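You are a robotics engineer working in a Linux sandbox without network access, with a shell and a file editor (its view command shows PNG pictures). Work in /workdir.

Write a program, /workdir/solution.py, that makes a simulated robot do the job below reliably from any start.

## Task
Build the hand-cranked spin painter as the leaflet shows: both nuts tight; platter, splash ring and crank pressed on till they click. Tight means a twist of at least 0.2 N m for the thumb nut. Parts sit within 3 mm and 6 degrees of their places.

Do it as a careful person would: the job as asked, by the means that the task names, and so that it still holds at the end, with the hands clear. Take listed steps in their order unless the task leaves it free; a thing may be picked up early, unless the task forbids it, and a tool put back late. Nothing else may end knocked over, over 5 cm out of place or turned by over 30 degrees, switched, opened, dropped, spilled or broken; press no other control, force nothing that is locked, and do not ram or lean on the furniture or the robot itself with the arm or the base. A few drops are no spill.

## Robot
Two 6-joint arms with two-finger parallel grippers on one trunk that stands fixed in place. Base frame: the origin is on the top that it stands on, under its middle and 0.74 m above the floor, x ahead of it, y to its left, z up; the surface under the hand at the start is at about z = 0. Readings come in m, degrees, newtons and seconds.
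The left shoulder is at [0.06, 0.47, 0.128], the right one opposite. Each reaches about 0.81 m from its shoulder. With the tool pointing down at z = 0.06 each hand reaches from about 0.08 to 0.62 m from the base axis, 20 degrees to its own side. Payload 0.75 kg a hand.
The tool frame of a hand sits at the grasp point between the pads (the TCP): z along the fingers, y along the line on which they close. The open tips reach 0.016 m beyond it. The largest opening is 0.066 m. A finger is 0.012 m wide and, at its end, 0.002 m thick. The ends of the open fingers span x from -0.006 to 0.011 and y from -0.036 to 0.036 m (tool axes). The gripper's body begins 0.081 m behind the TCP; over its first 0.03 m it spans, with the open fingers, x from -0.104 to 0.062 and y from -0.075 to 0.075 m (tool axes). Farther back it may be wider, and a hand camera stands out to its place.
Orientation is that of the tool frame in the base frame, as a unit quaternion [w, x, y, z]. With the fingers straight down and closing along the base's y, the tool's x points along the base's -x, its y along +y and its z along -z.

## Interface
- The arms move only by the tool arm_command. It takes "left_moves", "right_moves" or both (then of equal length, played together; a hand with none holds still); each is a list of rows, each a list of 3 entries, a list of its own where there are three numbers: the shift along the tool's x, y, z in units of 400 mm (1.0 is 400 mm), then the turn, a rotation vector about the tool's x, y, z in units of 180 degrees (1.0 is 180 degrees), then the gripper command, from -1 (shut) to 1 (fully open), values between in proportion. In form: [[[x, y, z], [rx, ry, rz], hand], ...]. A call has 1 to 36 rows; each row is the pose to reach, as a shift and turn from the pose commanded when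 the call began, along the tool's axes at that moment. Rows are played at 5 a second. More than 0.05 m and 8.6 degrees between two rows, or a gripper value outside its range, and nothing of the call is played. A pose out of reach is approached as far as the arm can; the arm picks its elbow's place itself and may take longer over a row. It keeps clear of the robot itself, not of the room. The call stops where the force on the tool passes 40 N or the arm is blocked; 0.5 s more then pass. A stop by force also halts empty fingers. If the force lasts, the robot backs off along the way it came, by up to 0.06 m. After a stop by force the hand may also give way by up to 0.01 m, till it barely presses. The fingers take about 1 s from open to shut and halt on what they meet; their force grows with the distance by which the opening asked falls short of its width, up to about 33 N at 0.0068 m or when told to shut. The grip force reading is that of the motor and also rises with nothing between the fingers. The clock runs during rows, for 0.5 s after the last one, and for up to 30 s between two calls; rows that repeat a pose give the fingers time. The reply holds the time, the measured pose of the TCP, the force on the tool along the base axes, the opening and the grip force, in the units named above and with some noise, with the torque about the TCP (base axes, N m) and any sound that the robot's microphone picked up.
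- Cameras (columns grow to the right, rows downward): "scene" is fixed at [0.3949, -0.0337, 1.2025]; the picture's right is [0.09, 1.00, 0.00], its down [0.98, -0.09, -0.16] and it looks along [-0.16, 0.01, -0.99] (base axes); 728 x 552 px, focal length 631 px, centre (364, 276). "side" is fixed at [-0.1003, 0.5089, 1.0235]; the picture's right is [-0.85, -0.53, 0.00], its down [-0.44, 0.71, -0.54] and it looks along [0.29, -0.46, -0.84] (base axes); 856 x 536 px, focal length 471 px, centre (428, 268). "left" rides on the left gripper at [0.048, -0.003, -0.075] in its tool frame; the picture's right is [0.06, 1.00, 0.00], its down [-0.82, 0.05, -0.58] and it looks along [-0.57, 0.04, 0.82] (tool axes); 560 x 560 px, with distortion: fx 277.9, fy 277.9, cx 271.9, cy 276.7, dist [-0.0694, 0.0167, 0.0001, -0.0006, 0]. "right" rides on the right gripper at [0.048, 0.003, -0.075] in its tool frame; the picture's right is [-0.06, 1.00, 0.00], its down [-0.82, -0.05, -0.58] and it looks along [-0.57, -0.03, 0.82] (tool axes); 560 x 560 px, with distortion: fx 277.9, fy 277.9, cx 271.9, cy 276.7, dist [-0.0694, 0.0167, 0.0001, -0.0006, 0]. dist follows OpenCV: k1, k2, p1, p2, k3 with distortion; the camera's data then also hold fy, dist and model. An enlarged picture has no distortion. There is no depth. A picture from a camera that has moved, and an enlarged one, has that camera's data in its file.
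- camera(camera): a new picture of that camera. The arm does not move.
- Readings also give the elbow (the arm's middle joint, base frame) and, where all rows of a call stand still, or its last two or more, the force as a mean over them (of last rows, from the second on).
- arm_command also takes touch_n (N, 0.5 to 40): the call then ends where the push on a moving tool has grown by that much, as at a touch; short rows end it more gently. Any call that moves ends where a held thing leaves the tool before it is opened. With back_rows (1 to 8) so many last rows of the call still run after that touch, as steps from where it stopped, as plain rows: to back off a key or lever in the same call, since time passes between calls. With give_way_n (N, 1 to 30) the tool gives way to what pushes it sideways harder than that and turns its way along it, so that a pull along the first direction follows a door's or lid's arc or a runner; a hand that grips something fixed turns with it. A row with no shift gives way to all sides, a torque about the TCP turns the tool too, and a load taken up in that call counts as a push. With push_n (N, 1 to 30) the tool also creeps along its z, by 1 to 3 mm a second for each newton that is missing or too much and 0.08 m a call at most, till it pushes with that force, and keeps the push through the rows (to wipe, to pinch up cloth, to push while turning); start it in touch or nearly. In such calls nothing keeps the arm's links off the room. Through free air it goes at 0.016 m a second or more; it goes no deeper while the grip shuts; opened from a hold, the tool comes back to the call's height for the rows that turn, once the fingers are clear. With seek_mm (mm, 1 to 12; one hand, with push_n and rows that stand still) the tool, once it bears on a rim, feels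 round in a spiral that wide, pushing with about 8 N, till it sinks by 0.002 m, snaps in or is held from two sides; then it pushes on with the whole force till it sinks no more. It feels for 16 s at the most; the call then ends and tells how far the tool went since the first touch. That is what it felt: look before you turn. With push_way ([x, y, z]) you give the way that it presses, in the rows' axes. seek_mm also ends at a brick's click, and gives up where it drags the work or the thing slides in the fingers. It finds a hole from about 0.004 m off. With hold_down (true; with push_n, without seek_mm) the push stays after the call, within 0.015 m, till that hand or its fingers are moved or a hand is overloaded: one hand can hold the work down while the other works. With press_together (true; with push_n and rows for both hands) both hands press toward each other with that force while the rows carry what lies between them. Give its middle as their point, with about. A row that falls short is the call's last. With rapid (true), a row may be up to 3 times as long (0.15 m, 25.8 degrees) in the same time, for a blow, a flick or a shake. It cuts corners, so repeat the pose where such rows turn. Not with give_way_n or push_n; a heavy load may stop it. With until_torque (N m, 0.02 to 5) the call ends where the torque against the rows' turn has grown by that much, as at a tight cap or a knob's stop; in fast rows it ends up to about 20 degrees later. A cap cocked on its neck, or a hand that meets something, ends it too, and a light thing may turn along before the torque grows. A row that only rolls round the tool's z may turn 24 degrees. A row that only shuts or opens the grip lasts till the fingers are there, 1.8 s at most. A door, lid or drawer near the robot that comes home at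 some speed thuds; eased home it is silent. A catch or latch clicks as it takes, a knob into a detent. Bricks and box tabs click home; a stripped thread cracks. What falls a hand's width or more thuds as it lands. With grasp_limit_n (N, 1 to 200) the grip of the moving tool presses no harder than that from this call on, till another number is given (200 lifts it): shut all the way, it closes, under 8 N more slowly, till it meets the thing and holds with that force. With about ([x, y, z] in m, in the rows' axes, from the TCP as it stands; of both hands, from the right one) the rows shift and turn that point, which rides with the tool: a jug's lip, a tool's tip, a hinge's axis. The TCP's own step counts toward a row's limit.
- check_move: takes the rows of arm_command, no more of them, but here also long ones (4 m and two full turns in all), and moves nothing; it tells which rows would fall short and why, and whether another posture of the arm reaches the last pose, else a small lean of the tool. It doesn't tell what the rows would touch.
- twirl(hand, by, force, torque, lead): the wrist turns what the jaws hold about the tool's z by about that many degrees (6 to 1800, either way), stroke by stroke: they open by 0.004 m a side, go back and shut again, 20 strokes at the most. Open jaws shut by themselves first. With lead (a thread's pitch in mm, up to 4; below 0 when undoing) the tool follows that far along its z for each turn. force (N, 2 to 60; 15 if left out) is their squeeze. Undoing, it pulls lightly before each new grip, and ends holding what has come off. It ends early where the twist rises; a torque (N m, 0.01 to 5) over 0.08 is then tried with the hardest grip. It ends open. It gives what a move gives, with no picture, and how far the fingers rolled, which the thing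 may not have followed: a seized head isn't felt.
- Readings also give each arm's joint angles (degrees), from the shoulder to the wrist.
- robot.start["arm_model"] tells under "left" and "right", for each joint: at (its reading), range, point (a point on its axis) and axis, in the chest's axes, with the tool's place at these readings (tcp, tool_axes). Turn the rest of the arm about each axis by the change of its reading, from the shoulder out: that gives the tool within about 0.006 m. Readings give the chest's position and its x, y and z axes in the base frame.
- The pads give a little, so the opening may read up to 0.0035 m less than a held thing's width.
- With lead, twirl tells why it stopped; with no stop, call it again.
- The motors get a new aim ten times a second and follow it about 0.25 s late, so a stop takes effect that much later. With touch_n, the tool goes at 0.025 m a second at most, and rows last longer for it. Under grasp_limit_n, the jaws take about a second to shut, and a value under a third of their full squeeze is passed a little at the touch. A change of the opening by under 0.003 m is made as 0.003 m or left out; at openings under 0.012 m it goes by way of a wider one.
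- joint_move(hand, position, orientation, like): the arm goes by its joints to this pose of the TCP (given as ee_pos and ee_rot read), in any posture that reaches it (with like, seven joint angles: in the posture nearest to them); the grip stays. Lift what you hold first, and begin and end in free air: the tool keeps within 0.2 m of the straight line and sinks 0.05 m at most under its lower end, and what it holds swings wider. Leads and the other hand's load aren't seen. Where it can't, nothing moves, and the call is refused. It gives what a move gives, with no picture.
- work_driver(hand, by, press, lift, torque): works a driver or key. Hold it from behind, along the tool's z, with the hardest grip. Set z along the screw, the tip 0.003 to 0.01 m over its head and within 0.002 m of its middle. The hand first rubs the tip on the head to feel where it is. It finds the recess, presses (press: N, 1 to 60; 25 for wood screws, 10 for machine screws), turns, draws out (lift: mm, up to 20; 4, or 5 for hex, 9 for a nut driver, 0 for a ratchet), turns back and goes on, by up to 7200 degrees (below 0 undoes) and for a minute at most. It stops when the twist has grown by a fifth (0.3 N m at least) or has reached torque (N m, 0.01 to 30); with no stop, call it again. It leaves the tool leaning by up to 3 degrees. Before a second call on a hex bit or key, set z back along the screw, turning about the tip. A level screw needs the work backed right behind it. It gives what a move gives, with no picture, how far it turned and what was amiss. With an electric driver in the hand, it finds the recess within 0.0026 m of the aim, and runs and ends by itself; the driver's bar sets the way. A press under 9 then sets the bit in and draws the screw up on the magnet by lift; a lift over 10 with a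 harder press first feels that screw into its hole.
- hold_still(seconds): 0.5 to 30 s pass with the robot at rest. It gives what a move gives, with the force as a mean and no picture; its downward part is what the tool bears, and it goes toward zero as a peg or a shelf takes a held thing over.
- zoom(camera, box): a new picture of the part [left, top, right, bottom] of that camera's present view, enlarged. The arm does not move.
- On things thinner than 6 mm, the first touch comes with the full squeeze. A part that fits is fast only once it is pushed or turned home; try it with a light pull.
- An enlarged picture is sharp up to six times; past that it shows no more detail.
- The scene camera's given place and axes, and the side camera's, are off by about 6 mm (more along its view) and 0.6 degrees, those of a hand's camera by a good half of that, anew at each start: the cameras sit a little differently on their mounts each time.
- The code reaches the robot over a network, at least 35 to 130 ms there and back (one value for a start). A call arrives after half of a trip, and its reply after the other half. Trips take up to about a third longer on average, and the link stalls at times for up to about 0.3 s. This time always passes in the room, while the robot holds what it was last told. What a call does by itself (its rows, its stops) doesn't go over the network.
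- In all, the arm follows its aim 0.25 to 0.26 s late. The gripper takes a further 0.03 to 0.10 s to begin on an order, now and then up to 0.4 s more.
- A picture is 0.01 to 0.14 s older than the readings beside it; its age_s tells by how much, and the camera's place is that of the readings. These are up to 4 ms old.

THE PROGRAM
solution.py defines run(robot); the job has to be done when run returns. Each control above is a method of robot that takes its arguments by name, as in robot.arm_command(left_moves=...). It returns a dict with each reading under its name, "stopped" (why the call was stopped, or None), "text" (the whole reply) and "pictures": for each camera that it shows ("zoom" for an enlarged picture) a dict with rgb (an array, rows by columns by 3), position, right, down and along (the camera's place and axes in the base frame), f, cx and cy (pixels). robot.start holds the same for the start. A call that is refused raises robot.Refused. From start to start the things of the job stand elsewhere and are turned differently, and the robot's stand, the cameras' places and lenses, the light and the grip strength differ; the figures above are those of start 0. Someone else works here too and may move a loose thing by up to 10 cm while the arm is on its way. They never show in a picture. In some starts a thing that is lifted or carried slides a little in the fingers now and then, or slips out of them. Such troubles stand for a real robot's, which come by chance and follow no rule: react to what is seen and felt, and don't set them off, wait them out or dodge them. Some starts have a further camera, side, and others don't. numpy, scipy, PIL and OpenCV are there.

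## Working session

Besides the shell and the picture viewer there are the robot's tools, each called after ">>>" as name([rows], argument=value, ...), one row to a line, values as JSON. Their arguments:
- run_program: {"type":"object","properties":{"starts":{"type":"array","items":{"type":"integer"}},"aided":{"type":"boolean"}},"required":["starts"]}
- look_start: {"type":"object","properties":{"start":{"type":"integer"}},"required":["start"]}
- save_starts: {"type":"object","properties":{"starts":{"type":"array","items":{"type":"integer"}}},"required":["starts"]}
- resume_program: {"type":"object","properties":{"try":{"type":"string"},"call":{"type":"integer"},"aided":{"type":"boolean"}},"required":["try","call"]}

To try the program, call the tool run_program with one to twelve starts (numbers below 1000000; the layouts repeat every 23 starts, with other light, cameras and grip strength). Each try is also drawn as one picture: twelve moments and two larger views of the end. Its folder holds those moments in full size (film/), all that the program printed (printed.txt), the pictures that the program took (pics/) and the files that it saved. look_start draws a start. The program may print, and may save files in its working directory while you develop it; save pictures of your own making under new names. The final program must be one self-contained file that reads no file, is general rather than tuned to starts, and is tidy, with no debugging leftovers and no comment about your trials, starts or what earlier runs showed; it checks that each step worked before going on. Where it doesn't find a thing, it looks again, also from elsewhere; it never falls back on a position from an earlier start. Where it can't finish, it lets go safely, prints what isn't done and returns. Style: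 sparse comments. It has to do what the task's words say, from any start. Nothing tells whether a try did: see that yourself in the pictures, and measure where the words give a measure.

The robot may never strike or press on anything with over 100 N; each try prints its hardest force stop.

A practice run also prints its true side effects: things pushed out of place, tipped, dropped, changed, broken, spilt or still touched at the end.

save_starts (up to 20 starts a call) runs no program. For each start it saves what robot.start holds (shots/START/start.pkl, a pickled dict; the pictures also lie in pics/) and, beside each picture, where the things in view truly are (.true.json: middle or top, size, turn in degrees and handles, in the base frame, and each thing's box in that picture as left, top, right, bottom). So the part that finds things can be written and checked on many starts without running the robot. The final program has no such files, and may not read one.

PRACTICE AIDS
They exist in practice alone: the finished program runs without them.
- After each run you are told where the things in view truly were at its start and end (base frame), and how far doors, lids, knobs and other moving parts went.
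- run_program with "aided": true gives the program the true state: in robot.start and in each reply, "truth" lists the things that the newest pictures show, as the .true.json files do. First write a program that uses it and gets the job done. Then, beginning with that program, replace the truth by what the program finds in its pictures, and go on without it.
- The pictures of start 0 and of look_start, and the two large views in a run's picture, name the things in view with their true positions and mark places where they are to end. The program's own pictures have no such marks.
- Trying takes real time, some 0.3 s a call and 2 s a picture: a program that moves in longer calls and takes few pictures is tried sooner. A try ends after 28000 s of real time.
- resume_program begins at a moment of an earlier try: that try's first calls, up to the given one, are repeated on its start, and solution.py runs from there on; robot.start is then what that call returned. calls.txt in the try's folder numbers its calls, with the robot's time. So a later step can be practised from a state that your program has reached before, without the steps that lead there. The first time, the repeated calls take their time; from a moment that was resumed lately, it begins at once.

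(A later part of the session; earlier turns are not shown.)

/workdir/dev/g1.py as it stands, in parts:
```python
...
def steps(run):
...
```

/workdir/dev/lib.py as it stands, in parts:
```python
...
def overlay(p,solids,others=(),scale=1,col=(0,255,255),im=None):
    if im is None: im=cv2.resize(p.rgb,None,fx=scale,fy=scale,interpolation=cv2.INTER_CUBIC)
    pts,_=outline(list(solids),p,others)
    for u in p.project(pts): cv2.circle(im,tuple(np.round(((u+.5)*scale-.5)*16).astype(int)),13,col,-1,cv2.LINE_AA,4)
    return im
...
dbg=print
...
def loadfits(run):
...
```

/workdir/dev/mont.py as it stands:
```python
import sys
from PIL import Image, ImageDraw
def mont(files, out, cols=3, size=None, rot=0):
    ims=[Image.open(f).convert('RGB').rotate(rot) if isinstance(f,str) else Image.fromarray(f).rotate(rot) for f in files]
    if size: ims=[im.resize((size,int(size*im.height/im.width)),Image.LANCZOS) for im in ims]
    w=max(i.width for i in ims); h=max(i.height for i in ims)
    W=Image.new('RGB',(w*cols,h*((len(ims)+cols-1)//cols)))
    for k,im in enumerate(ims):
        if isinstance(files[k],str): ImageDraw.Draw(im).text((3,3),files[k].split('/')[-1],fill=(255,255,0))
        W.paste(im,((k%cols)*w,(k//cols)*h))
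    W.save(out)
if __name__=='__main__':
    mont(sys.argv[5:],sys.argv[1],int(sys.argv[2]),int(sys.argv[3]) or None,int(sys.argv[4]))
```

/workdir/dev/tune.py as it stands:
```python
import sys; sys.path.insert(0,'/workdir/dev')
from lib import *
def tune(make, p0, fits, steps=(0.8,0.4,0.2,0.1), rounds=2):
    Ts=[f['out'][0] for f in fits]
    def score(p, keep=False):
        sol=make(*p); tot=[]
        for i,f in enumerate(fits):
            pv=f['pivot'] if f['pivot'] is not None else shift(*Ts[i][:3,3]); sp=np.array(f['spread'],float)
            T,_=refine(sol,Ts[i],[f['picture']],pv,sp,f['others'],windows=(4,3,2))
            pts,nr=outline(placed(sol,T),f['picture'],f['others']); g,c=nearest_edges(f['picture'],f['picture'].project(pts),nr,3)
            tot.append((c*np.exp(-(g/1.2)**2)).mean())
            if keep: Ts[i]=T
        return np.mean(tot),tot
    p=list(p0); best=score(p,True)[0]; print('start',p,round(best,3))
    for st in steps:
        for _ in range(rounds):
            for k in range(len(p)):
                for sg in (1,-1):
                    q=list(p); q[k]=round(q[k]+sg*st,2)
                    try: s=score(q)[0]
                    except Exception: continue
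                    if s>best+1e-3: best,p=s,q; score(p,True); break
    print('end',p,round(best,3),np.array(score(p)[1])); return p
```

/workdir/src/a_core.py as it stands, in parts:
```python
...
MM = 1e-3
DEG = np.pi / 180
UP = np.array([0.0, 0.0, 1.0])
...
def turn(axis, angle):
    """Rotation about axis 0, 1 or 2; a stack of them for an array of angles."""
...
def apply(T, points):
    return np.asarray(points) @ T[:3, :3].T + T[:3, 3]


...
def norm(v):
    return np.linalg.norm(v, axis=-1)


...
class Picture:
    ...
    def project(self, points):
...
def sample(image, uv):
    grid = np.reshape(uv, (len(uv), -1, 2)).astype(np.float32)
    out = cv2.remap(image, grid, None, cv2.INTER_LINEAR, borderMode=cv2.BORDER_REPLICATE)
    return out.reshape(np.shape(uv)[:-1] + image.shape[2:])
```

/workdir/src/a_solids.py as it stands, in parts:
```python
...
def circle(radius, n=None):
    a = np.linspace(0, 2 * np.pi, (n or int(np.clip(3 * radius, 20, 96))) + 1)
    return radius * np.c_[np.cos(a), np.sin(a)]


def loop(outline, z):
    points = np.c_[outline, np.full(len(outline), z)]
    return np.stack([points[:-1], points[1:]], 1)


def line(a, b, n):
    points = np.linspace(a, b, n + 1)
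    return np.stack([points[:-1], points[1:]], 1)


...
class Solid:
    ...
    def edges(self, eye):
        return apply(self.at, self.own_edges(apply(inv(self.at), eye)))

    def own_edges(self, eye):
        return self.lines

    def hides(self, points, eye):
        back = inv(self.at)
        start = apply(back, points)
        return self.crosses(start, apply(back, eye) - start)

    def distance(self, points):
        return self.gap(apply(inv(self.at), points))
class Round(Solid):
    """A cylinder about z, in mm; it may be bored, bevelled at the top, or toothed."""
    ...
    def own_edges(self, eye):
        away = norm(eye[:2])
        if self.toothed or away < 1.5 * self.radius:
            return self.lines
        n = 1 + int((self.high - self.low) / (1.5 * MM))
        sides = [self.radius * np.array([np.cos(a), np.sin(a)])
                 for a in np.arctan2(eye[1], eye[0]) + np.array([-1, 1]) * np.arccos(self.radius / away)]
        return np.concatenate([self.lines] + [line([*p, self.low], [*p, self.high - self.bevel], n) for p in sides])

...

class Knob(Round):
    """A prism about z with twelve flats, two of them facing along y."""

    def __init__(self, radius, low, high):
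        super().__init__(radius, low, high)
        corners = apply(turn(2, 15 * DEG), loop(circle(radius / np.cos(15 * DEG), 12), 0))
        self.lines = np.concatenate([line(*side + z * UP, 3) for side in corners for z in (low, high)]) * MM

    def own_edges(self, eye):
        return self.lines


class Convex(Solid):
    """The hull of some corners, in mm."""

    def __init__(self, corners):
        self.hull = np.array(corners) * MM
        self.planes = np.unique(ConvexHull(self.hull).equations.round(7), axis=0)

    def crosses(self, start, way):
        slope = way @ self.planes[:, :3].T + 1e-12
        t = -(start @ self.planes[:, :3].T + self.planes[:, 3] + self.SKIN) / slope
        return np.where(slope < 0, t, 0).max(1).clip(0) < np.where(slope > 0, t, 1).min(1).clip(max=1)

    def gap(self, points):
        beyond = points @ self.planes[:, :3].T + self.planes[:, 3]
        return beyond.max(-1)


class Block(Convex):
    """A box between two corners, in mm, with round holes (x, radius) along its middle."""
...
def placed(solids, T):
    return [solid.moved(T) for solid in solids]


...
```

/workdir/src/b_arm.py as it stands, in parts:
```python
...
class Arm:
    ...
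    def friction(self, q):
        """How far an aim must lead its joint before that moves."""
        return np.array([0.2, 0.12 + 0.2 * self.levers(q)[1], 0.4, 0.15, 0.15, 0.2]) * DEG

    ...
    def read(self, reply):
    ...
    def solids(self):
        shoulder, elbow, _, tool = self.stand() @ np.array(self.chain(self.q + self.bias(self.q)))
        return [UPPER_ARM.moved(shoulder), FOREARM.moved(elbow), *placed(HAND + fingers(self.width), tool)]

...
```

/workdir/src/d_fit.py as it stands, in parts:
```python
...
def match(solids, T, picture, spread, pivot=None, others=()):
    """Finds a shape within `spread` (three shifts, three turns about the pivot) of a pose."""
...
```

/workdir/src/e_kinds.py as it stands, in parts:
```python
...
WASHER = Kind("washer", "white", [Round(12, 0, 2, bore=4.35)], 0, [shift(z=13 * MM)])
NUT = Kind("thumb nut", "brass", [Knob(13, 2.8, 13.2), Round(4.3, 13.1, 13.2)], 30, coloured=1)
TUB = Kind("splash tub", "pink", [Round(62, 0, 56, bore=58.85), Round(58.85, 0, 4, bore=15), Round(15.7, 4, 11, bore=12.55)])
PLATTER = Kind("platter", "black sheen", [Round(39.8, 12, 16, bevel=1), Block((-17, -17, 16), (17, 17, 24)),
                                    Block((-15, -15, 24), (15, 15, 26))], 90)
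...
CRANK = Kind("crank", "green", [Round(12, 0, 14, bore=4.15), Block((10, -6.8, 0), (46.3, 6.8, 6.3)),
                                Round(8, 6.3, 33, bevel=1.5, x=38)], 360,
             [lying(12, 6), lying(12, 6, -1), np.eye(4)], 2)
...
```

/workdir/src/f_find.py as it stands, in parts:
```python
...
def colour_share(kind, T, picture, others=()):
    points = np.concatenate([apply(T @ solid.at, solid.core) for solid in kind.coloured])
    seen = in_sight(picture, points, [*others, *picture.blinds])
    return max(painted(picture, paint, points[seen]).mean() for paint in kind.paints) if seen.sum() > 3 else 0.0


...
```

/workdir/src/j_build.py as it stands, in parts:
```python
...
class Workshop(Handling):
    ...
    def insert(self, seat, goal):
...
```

View /workdir/v/a.png

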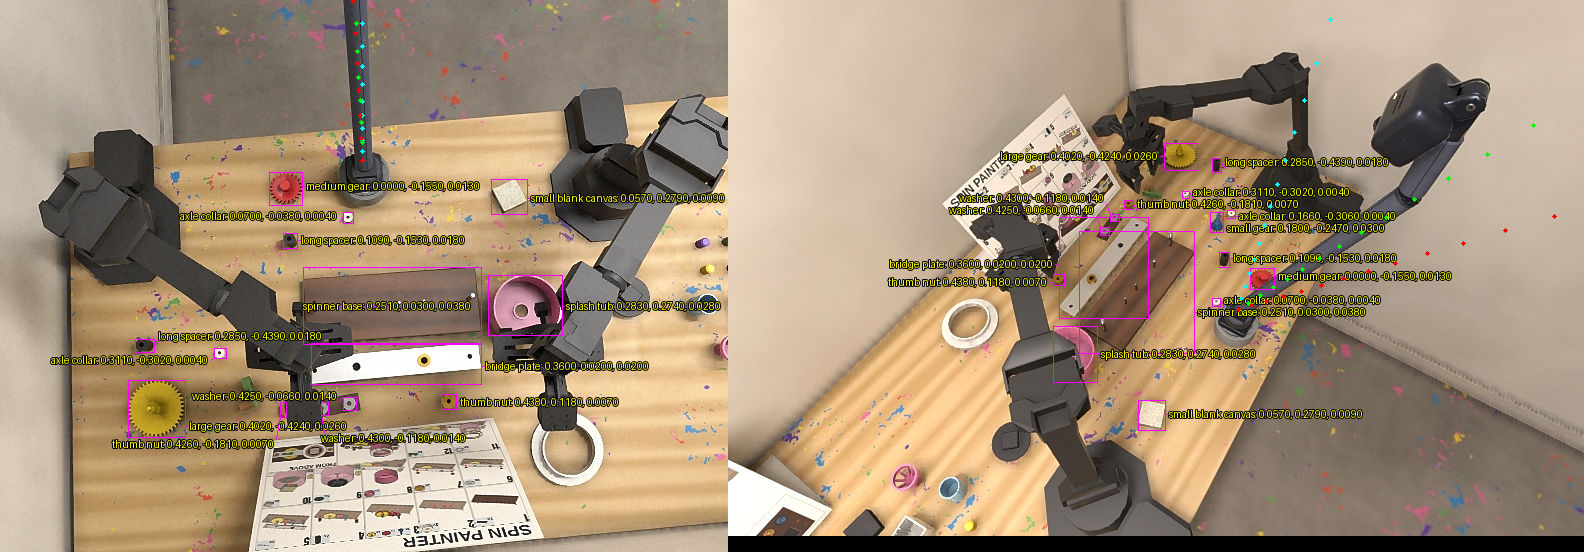

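```bash
cd /workdir; cat >> dev/lib.py <<'E'
def plot(series, title='', xr=(-1,1), yr=(-2,2), size=(380,300)):
    im=np.full((size[1],size[0],3),255,np.uint8); X=lambda x:int((x-xr[0])/(xr[1]-xr[0])*size[0]); Y=lambda y:int((yr[1]-y)/(yr[1]-yr[0])*size[1])
    for k in np.linspace(0,1,5):
        x=xr[0]+k*(xr[1]-xr[0]); y=yr[0]+k*(yr[1]-yr[0]); cv2.line(im,(X(x),0),(X(x),size[1]),(200,)*3); cv2.line(im,(0,Y(y)),(size[0],Y(y)),(200,)*3)
    for (xs,ys),col in zip(series,((255,0,0),(0,0,255),(0,160,0),(200,130,0),(0,0,0),(200,0,200))):
        for x,y in zip(xs,ys): cv2.circle(im,(X(np.clip(x,*xr)),Y(np.clip(y,*yr))),2,col,-1)
    cv2.putText(im,f'{title} x{xr} y{yr}',(3,12),0,0.4,(0,0,0)); return im
E
python - <<'E'
import sys; sys.path.insert(0,'/workdir/dev')
from g1 import *
ims=[]
for run in ('025_start1','025_start5','024_start4'):
    S,arms=steps(run); a=arms['left']
    for j in (0,1,2,4):
        ser=[]
        for side in ('left','right'):
            s=[x for x in S if x['side']==side and not x['held']]
            ser.append(([x['dq'][j]/DEG for x in s],[x['tau'][j]/(a.STIFFNESS[j]*a.friction(x['q'])[j]) for x in s]))
        ims.append(plot(ser,f'{run} J{j+1}'))
mont(ims,'/workdir/v/a.png',4)
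E
```

```text
(no output)
```

View /workdir/v/a.png

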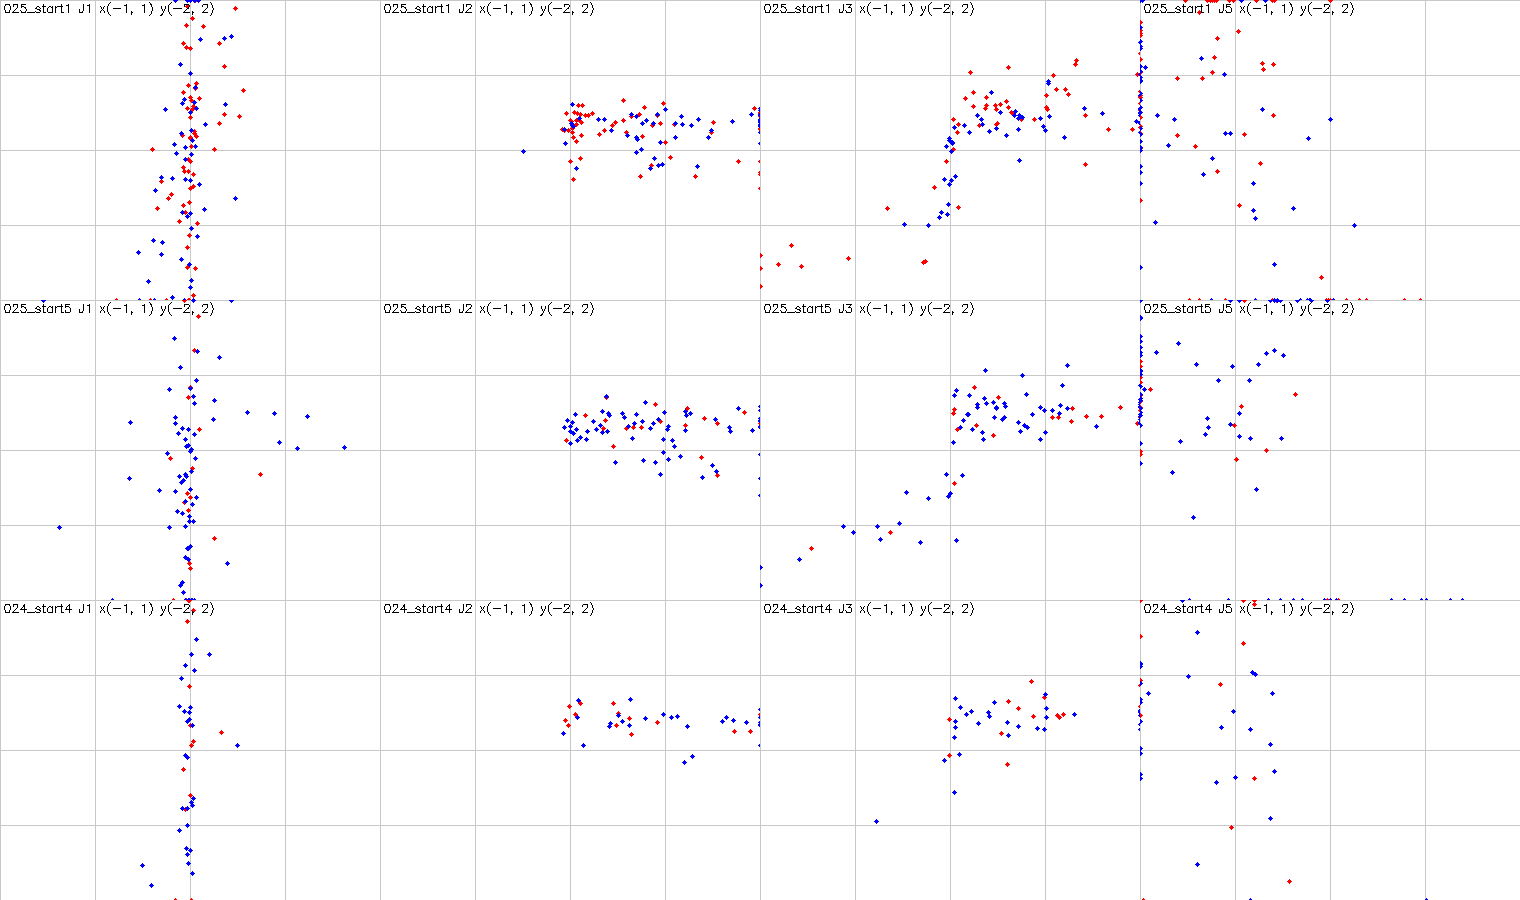

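```bash
cd /workdir; python - <<'E'
import sys,re; sys.path.insert(0,'/workdir/dev')
from g1 import *
rows=[]
for run in ('025_start1','025_start5','024_start4','024_start1','024_start5'):
    S,arms=steps(run); a=arms['left']; err={}
    for l in open(f'/workdir/runs/{run}/dbg.txt'):
        m=re.match(r' *(\d+) +approach \[([^\]]*)\]',l)
        if m: err[int(m[1])]=np.array(m[2].split(),float)
    for p,x in zip(S,S[1:]):
        if x['call']==p['call']+1 and err[p['call']][2]<10:
            e=err[x['call']]; r=np.array([np.cos(x['q'][0]),np.sin(x['q'][0])]); ep=err[p['call']]
            rows.append((e[:2]@r,e[1]*r[0]-e[0]*r[1],ep[:2]@r,*(x['daim']/DEG),*(x['dq']/DEG),*(p['dq']/DEG),x['q'][2]/DEG,ep[1]*r[0]-ep[0]*r[1]))
R=np.array(rows); print(len(R),'rms',R[:,:2].std(0),'mean',R[:,:2].mean(0))
rev=R[:,5]*R[:,17]<0
for n,m in (('J3 aim reversed',rev),('same',~rev),('same,+',~rev&(R[:,5]>0))): print(n,m.sum(),R[m,:2].std(0),np.percentile(abs(R[m,0]),[50,90,99]))
mont([plot([(R[~rev,5],R[~rev,11]),(R[rev,5],R[rev,11])],'daim3 dq3',(-1,1),(-1,1)),plot([(R[~rev,2],R[~rev,0]),(R[rev,2],R[rev,0])],'prev radial, radial',(-2,2)),plot([(R[:,4],R[:,10])],'J2',(-1,1),(-1,1)),plot([(R[:,7],R[:,13])],'J5',(-1,1),(-1,1)),plot([(R[:,21],R[:,0])],'J3 angle radial',(20,140)),plot([(R[:,22],R[:,1])],'prev tang, tang',(-2,2))],'/workdir/v/a.png',3)
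E
```

```text
552 rms [0.77 0.48] mean [-0.   -0.03]
J3 aim reversed 184 [1.08 0.55] [0.79 1.82 2.54]
same 368 [0.54 0.44] [0.34 0.91 1.36]
same,+ 328 [0.52 0.43] [0.34 0.9  1.34]
```

View /workdir/v/a.png

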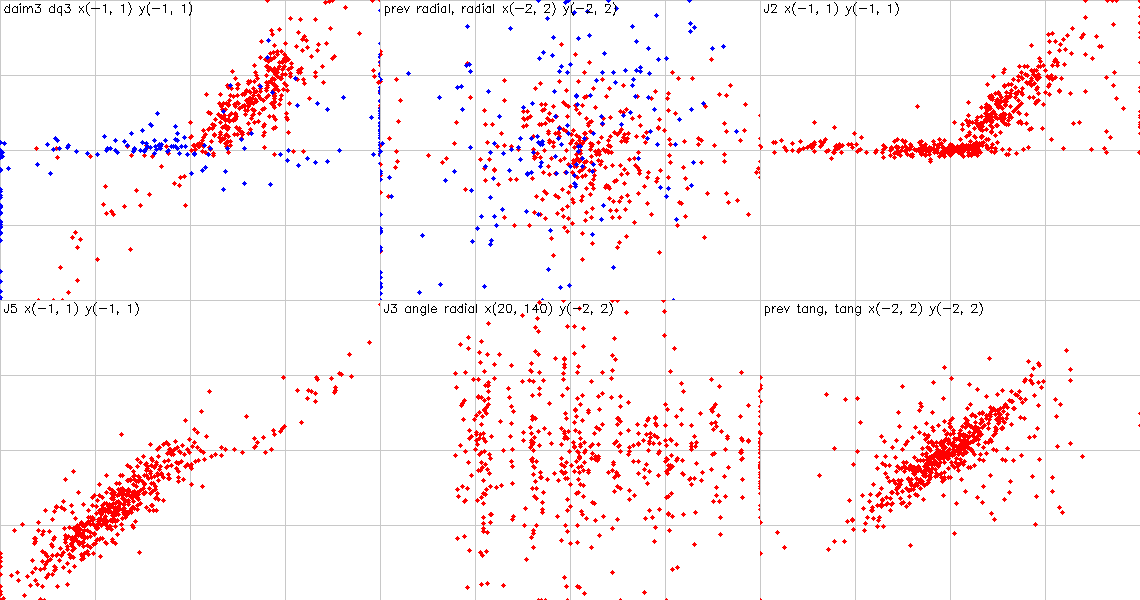

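```bash
cd /workdir; python - <<'E'
import sys,re; sys.path.insert(0,'/workdir/dev')
from g1 import *
seqs=[]
for run in ('025_start1','025_start5','024_start4','024_start1','024_start5'):
    S,arms=steps(run); cur=[]
    for x in S:
        if cur and x['call']!=cur[-1]['call']+1: seqs.append((run,cur)); cur=[]
        cur.append(x)
ims=[]
for j in (0,2,3):
  for side in ('left','right'):
    ser=[]
    for run0 in ('025_start1','025_start5','024_start4'):
        X=[];Y=[]
        for run,c in seqs:
            if run[-1]!=run0[-1] or c[0]['side']!=side: continue
            ref=None; s=0
            for x in c:
                if ref is not None:
                    X.append((s+x['daim'][j])*ref/DEG); Y.append(x['dq'][j]*ref/DEG)
                s+=x['daim'][j]-x['dq'][j]
                if abs(x['dq'][j])>0.06*DEG: ref=np.sign(x['dq'][j]); s=0
        ser.append((X,Y))
    ims.append(plot(ser,f'J{j+1} {side}',(-1.5,0.5),(-0.5,0.5),(600,300)))
mont(ims,'/workdir/v/a.png',2)
E
```

```text
(no output)
```

View /workdir/v/a.png

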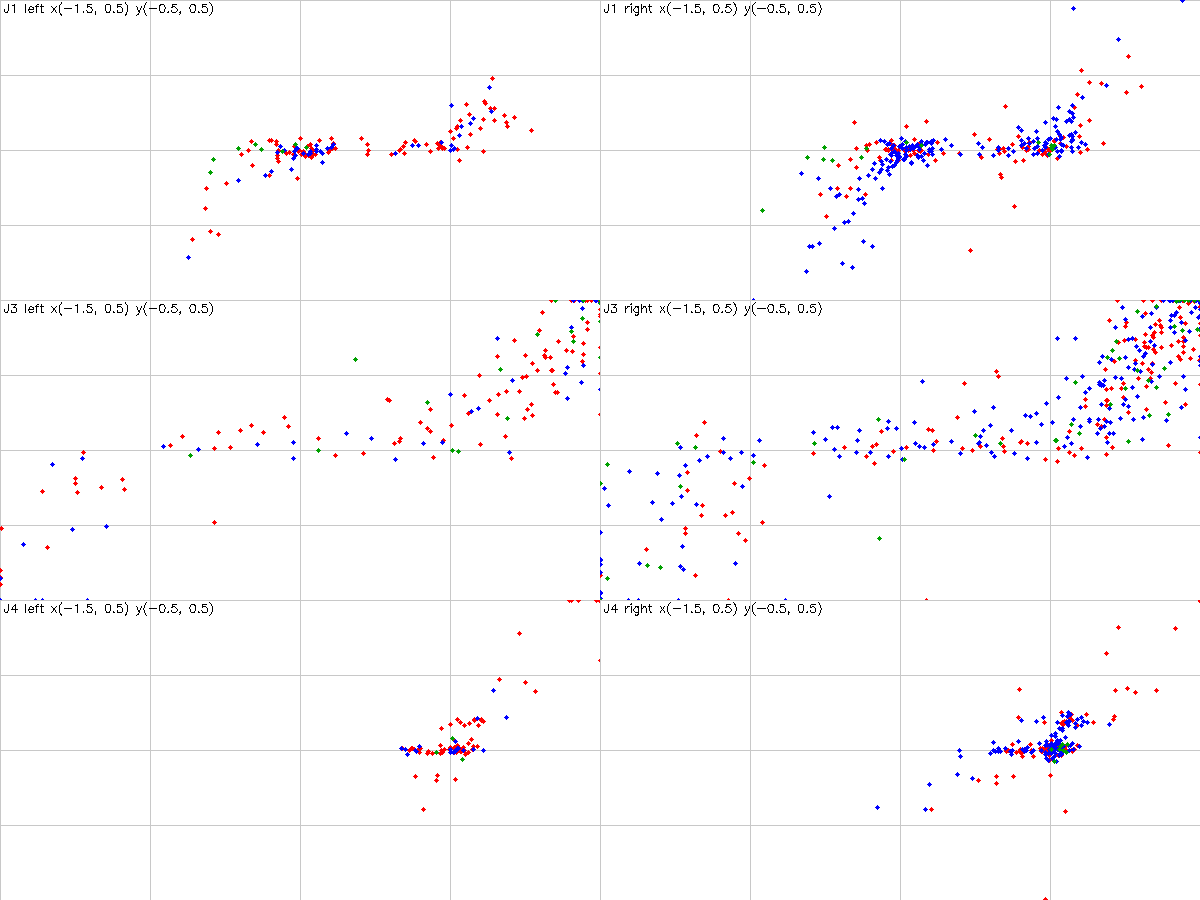

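```bash
cd /workdir; grep 'fit ' runs/025_start1/dbg.txt | tail -1;  grep 'fit ' runs/025_start5/dbg.txt | tail -1; grep 'plan platter' runs/025_start5/dbg.txt; python - <<'E'
import sys; sys.path.insert(0,'/workdir/dev')
from lib import *
ims=[]
for run in ('025_start1','025_start5'):
    f=loadfits(run)[-1]; p=f['picture']; sc=640/p.rgb.shape[1]
    ims.append(overlay(p,placed(f['solids'],f['out'][0]),f['others'],sc))
    kind=CRANK if run[-1]=='1' else PLATTER; T=f['out'][0]
    pts=np.concatenate([apply(T@s.at,s.core) for s in kind.coloured]); t=sample(p.tones,p.project(pts))-p.table
    print(f['out'][1],colour_share(kind,T,p),np.percentile(np.c_[t.mean(1),t[:,0]-t[:,1],t[:,1]-t[:,2]],[10,50,90],axis=0))
mont(ims,'/workdir/v/a.png',2)
E
```

```text
1060       fit 160 inspect pic 183 (0.20 0.05 0.00 | -0.00 -0.00 0.66) 0.56
 937       fit 137 inspect pic 211 (0.39 -0.49 0.00 | 0.00 0.00 -2.67) 0.27
 932 plan platter [126.3 262.4 0.0 | 89.5 tilt 0.0] direct left 3.0 1.2 1.8 [-64. -10. 142. -10.  54. 123.] [-64.  45.  43.  -3.  84.  25.] 0.0
0.5621314396806835 0.3958333333333333 [[-1.21 -0.35 -0.01]
 [-1.03 -0.29  0.13]
 [-0.61  0.1   0.18]]
0.2684732383213098 1.0 [[-1.14 -0.15 -0.26]
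 [-1.08 -0.13 -0.24]
 [-1.01 -0.11 -0.22]]
```

View /workdir/v/a.png

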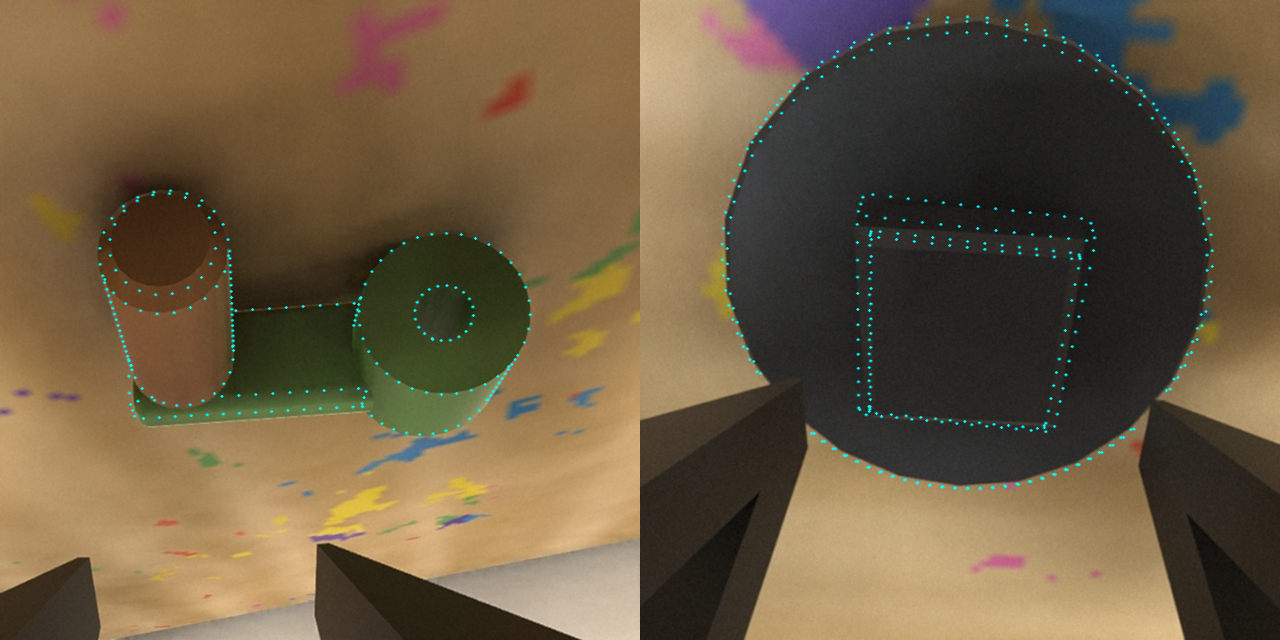

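```bash
cd /workdir; cat > dev/ed.py <<'E'
def sub(f, a, b):
    f='/workdir/src/'+f; s=open(f).read(); assert s.count(a)==1, (f, a[:50], s.count(a)); open(f,'w').write(s.replace(a,b))
def between(f, a, b, new):
    f='/workdir/src/'+f; s=open(f).read(); i=s.index(a); j=s.index(b,i) if b else len(s); open(f,'w').write(s[:i]+new+s[j:])
E
python - <<'E'
import sys; sys.path.insert(0,'/workdir/dev')
from ed import *
between('a_solids.py','class Knob','class Convex','''class Prism(Round):
    """A regular prism about z, in mm, as wide across its flats as this radius gives; it may be bevelled."""

    def __init__(self, radius, low, high, sides, phase, bevel=0.0):
        super().__init__(radius, low, high)
        unit_sides = apply(turn(2, phase * DEG), loop(circle(1 / np.cos(np.pi / sides), sides), 0))
        rims = [(radius, low), (radius, high - bevel)] + [(radius - bevel, high)] * (bevel > 0)
        self.lines = np.concatenate([line(*side * r + z * UP, 3) for side in unit_sides for r, z in rims]) * MM

    def own_edges(self, eye):
        return self.lines


''')
sub('a_solids.py','''    def own_edges(self, eye):
        return self.lines

    def hides''','''    def own_edges(self, eye):
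        return self.lines

    def showing(self, *loops):
        """The same solid, with only these outlines (mm), each at its height, for edges."""
        self.lines = np.concatenate([loop(outline, z) for outline, z in loops]) * MM
        return self

    def hides''')
sub('a_solids.py','def loop(','''def polygon(radius, sides, phase=0.0):
    """A regular outline with its flats at this radius, in pieces of about 2 mm."""
    a = np.linspace(0, 2 * np.pi, sides + 1) + phase * DEG
    corners = radius / np.cos(np.pi / sides) * np.c_[np.cos(a), np.sin(a)]
    pieces = int(norm(corners[1] - corners[0]) / 2.3)
    return np.concatenate([np.linspace(p, q, pieces, False) for p, q in zip(corners, corners[1:])] + [corners[:1]])


def loop(''')
between('a_solids.py','class Prism','class Convex','')
sub('a_solids.py','''        if self.toothed or away < 1.5 * self.radius:''','''        if self.toothed or self.high - self.low < 5 * MM or away < 1.5 * self.radius:''')
sub('e_kinds.py','[Knob(13, 2.8, 13.2), Round(4.3, 13.1, 13.2)], 30, coloured=1)','[Round(13.1, 2.8, 13.2).showing(\n    (polygon(13, 12, 15), 2.8), (polygon(13, 12, 15), 13.2), (circle(4.3), 13.2))], 30)')
E
cat > dev/u1.py <<'E'
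from tune import *
A=loadfits('025_start1'); B=loadfits('025_start5')
def pick(kind,by=('judge','feel','check','regrip'),least=0.25):
    return [f for f in A+B if len(f['solids'])==len(kind.solids) and abs(getattr(f['solids'][0],'radius',0)-getattr(kind.solids[0],'radius',0))<3e-4 and f['by'][0] in by and f['out'][1]>least]
w=sys.argv[1]
if w=='platter':
    tune(lambda r,lo,hi,b,sh,t,top:[Round(r,lo,hi).showing((polygon(r,20),lo),(polygon(r,20),hi)),Block((-b,-b,hi),(b,b,sh)).showing((polygon(b,4,45),hi),(polygon(b,4,45),sh),(polygon(t,4,45),top))],[39.5,12,16,17,24,15,26],[A[i] for i in (141,142,143,145)]+[B[-1]])
if w=='ring':
    tune(lambda R,lo,hi,n,r,il,top:[Round(R,0,hi,bore=r).showing((circle(R),lo),(circle(R),hi),(circle(r),il)),Round(n,hi,top,bore=r).showing((circle(n),top),(circle(r),top))],[66.1,0,9,49.4,46.2,6,22],[A[i] for i in (155,156,157,159)],steps=(1.6,0.8,0.4,0.2,0.1))
if w=='nut':
    fs=[f for f in A+B if f['by'][0] in('judge','feel','check') and f['solids'][0] is not None and abs(getattr(f['solids'][0],'radius',0)-0.013)<2e-4 and len(f['solids'])==2 and f['out'][1]>0.45]; print(len(fs))
    tune(lambda r,lo,hi,b:[Round(r,lo,hi).showing((polygon(r,12,15),lo),(polygon(r,12,15),hi),(circle(b),hi))],[13,2.8,13.2,4.3],fs[::2])
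if w=='canvas':
    tune(lambda a,h:[Block((-a,-a,0),(a,a,h))],[24.9,17.5],[A[i] for i in (148,149,150,152)])
if w=='crank':
    tune(lambda r,h,b,L,w,t,hr,H,bv,x:[Round(r,0,h,bore=b),Block((10,-w,0),(L,w,t)),Round(hr,t,H,bevel=bv,x=x)],[12,14,4.15,46.3,6.8,6.3,8,33,1.5,38],[A[160]])
E
cd dev; (for w in platter ring; do echo $w; python u1.py $w; done > /tmp/u1.txt 2>&1 &) ; for w in nut canvas crank; do echo $w; python u1.py $w; done; sleep 20; cat /tmp/u1.txt
```

```text
nut
canvas
crank
platter
Traceback (most recent call last):
  File "/workdir/dev/u1.py", line 2, in <module>
    A=loadfits('025_start1'); B=loadfits('025_start5')
  File "/workdir/dev/lib.py", line 64, in loadfits
    fits=loads(open(run+'/fits.pkl','rb').read()); files=picfiles(run)
  File "<string>", line 30, in loads
_pickle.UnpicklingError: NEWOBJ class argument must be a type, not NoneType
ring
Traceback (most recent call last):
  File "/workdir/dev/u1.py", line 2, in <module>
    A=loadfits('025_start1'); B=loadfits('025_start5')
  File "/workdir/dev/lib.py", line 64, in loadfits
    fits=loads(open(run+'/fits.pkl','rb').read()); files=picfiles(run)
  File "<string>", line 30, in loads
_pickle.UnpicklingError: NEWOBJ class argument must be a type, not NoneTypeTraceback (most recent call last):
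  File "/workdir/dev/u1.py", line 2, in <module>
    A=loadfits('025_start1'); B=loadfits('025_start5')
  File "/workdir/dev/lib.py", line 64, in loadfits
    fits=loads(open(run+'/fits.pkl','rb').read()); files=picfiles(run)
  File "<string>", line 30, in loads
_pickle.UnpicklingError: NEWOBJ class argument must be a type, not NoneType
Traceback (most recent call last):
  File "/workdir/dev/u1.py", line 2, in <module>
    A=loadfits('025_start1'); B=loadfits('025_start5')
  File "/workdir/dev/lib.py", line 64, in loadfits
    fits=loads(open(run+'/fits.pkl','rb').read()); files=picfiles(run)
  File "<string>", line 30, in loads
_pickle.UnpicklingError: NEWOBJ class argument must be a type, not NoneType
Traceback (most recent call last):
  File "/workdir/dev/u1.py", line 2, in <module>
    A=loadfits('025_start1'); B=loadfits('025_start5')
  File "/workdir/dev/lib.py", line 64, in loadfits
    fits=loads(open(run+'/fits.pkl','rb').read()); files=picfiles(run)
  File "<string>", line 30, in loads
_pickle.UnpicklingError: NEWOBJ class argument must be a type, not NoneType
```

```bash
cd /workdir; ls; ls src dev; wc -l src/*; cat dev/mk.py dev/ed.py dev/s.sh; cat dev/main.py; cat dev/devwrap.py
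```

```text
dev
pics
runs
shots
solution.py
src
start0
v
dev:
an.py
ba.py
base0.py
c1.py
calrun.py
col.pkl
d1.py
d2.py
d3.py
devwrap.py
dims.py
e1.py
e10.py
e11.py
e12.py
e2.py
e3.py
e4.py
e5.py
e6.py
e7.py
e8.py
e9.py
ed.py
f1.py
f2.py
fitk.py
g1.py
kin0.py
l1.py
l2.py
l3.py
lg.py
lib.py
main.py
mk.py
mont.py
q1.py
q2.py
q3.py
q4.py
q5.py
q6.py
r1.py
r2.py
r3.py
s.sh
stiff.py
t1.py
t2.py
t3.py
t4.py
t5.py
t6.py
tq.py
tune.py
u1.py
vf.py
x1.py
x2.py

src:
a_core.py
a_solids.py
b_arm.py
c_calib.py
d_fit.py
e_kinds.py
f_find.py
g_room.py
h_survey.py
i_hands.py
j_build.py
  152 src/a_core.py
  161 src/a_solids.py
  231 src/b_arm.py
   97 src/c_calib.py
   94 src/d_fit.py
  113 src/e_kinds.py
  139 src/f_find.py
  218 src/g_room.py
  164 src/h_survey.py
  124 src/i_hands.py
  190 src/j_build.py
 1683 total
"""mk.py [last] | mk.py last run first [main]"""
import sys, glob, base64
a=sys.argv[1:]; last=int(a[0]) if a else 18
head="STATE, CALL, FIRST, LAST = None, 0, 0, %d\n"%last
if len(a)>2:
    f=sorted(glob.glob(f'/workdir/runs/{a[1]}/ck_{a[2]}_*.pkl'))[0]; call=int(f[:-4].split('_')[-1])
    head="STATE, CALL, FIRST, LAST = %r, %d, %d, %d\n"%(base64.b64encode(open(f,'rb').read()).decode(),call,int(a[2].rstrip('abc')),last); print('resume',a[1],'call',call)
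main=a[3] if len(a)>3 else 'main'
open('/workdir/solution.py','w').write(''.join(open(f).read() for f in sorted(glob.glob('/workdir/src/*.py')))+open('/workdir/dev/devwrap.py').read()+head+open(f'/workdir/dev/{main}.py').read())
def sub(f, a, b):
    f='/workdir/src/'+f; s=open(f).read(); assert s.count(a)==1, (f, a[:50], s.count(a)); open(f,'w').write(s.replace(a,b))
def between(f, a, b, new):
    f='/workdir/src/'+f; s=open(f).read(); i=s.index(a); j=s.index(b,i) if b else len(s); open(f,'w').write(s[:i]+new+s[j:])
#!/bin/bash
# s.sh run : short log
grep -v '  approach\|  lower \|  carry\|fit .* \(feel\|inspect\|check\|find_leaflet\)' /workdir/runs/$1*/dbg.txt | sed 's/np.float64//g; s/array//g' | cut -c1-${2:-210}

def run(robot):
    robot = Recorder(robot); t = time.time()
    try:
        if STATE:
            ws = loads(base64.b64decode(STATE)); robot.n = CALL
        else:
            ws = Workshop(robot); ws.prepare(); ws.part(BASE).fitted = True
            for p in ws.room.parts: dbg(p.kind.name, pose(p.T), round(p.score, 2))
        for k in range(FIRST, LAST):
            checkpoint(ws, k); dbg('==== seat', k, SEATS[k].kind.name, 'real', round(time.time() - t), 'clock', robot.t)
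            ws.fit(SEATS[k])
        checkpoint(ws, LAST); ws.park(); ws.overview()
    except Exception:
        dbg(traceback.format_exc()); print(traceback.format_exc()[-120:]); checkpoint(ws, 'x')
    finally:
        robot.save()

import pickle, time, sys, os, io, base64, zlib, traceback
np.set_printoptions(precision=2, suppress=True, linewidth=220)
_LOGF = None
_R = None
def dbg(*a):
    global _LOGF
    if _LOGF is None: _LOGF = open('dbg.txt', 'w')
    print(f'{_R.n if _R else 0:4d}', *a, file=_LOGF, flush=True)
def pose(T): return '[%.1f %.1f %.1f | %.1f tilt %.1f]' % (*(T[:3, 3] / MM), yaw_of(T) / DEG, np.arccos(np.clip(T[2, 2], -1, 1)) / DEG)
def six(d): return '(%.2f %.2f %.2f | %.2f %.2f %.2f)' % (*(d[:3] / MM), *(d[3:] / DEG))
def _named():
    out = {'K:' + k: v for k, v in globals().items() if isinstance(v, Kind)}
    out.update({'S:%d' % i: s for i, s in enumerate(SEATS)})
    out.update({'G:%s:%d' % (k.name, i): g for k, gs in GRIPS.items() for i, g in enumerate(gs)})
    out.update({'C:' + k: v for k, v in globals().items() if isinstance(v, type) and v.__module__ == Kind.__module__})
    out['robot'] = _R
    return out
def dumps(obj):
    ids = {id(v): k for k, v in _named().items() if v is not None}
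    class P(pickle.Pickler):
        def persistent_id(s, o):
            if isinstance(o, np.ndarray) and o.ndim == 3 and o.shape[0] > 200 and o.shape[1] > 200: return 'none'
            return ids.get(id(o))
    f = io.BytesIO(); P(f).dump(obj); return zlib.compress(f.getvalue())
def loads(b):
    named = _named()
    class U(pickle.Unpickler):
        def persistent_load(s, k): return named.get(k)
    return U(io.BytesIO(zlib.decompress(b))).load()
class Recorder:
    def __init__(s, robot):
        global _R
        _R = s
        s._r, s.start, s.Refused, s.log, s.n, s.npic = robot, robot.start, robot.Refused, [], 0, 0
        s.t = 0; s.fits = []
    def __getattr__(s, name):
        def call(**kw):
            s.n += 1
            r = getattr(s._r, name)(**kw)
            s.t = r.get('time', s.t)
            if name in ('camera', 'zoom'): s.npic += 1
            s.log.append((name, kw, {k: v for k, v in r.items() if k not in ('pictures', 'truth')}))
            ex = [x for x in r['text'].split('\n') if not x.startswith(('left_', 'right_', 'chest', 'time', 'left joints', 'right joints', 'taken', 'hardest', 'stops so')) and 'of its own' not in x]
            if ex and name not in ('camera', 'zoom', 'check_move'): dbg(f'   [{name}]', ' | '.join(ex)[:400])
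            return r
        return call
    def save(s):
        pickle.dump(({k: v for k, v in s.start.items() if k != 'pictures'}, s.log), open('log.pkl', 'wb'))
        open('fits.pkl', 'wb').write(dumps(s.fits))
def checkpoint(ws, tag):
    views, links = ws.calibration.views, ws.calibration.links
    ws.calibration.views, ws.calibration.links = [], []
    open(f'ck_{tag}_{_R.n}.pkl', 'wb').write(dumps(ws))
    ws.calibration.views, ws.calibration.links = views, links
_pic_init = Picture.__init__
def _pi(self, *a):
    _pic_init(self, *a); self.no = _R.npic if _R else 0; self.call = _R.n if _R else 0
Picture.__init__ = _pi
_match = match
def match(solids, T, picture, spread, pivot=None, others=()):
    out = _match(solids, T, picture, spread, pivot, others)
    f = sys._getframe(1); names = []
    while f: names.append(f.f_code.co_name); f = f.f_back
    if _R and 'sightings' not in names:
        _R.fits.append(dict(by=names[:3], solids=solids, T=T, picture=picture, spread=spread, pivot=pivot, others=others, out=out))
        dbg('      fit', len(_R.fits) - 1, names[0] if names[0] != 'judge' else names[1], 'pic', picture.no, six(difference(out[0], T)), '%.2f' % out[1])
    return out
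```

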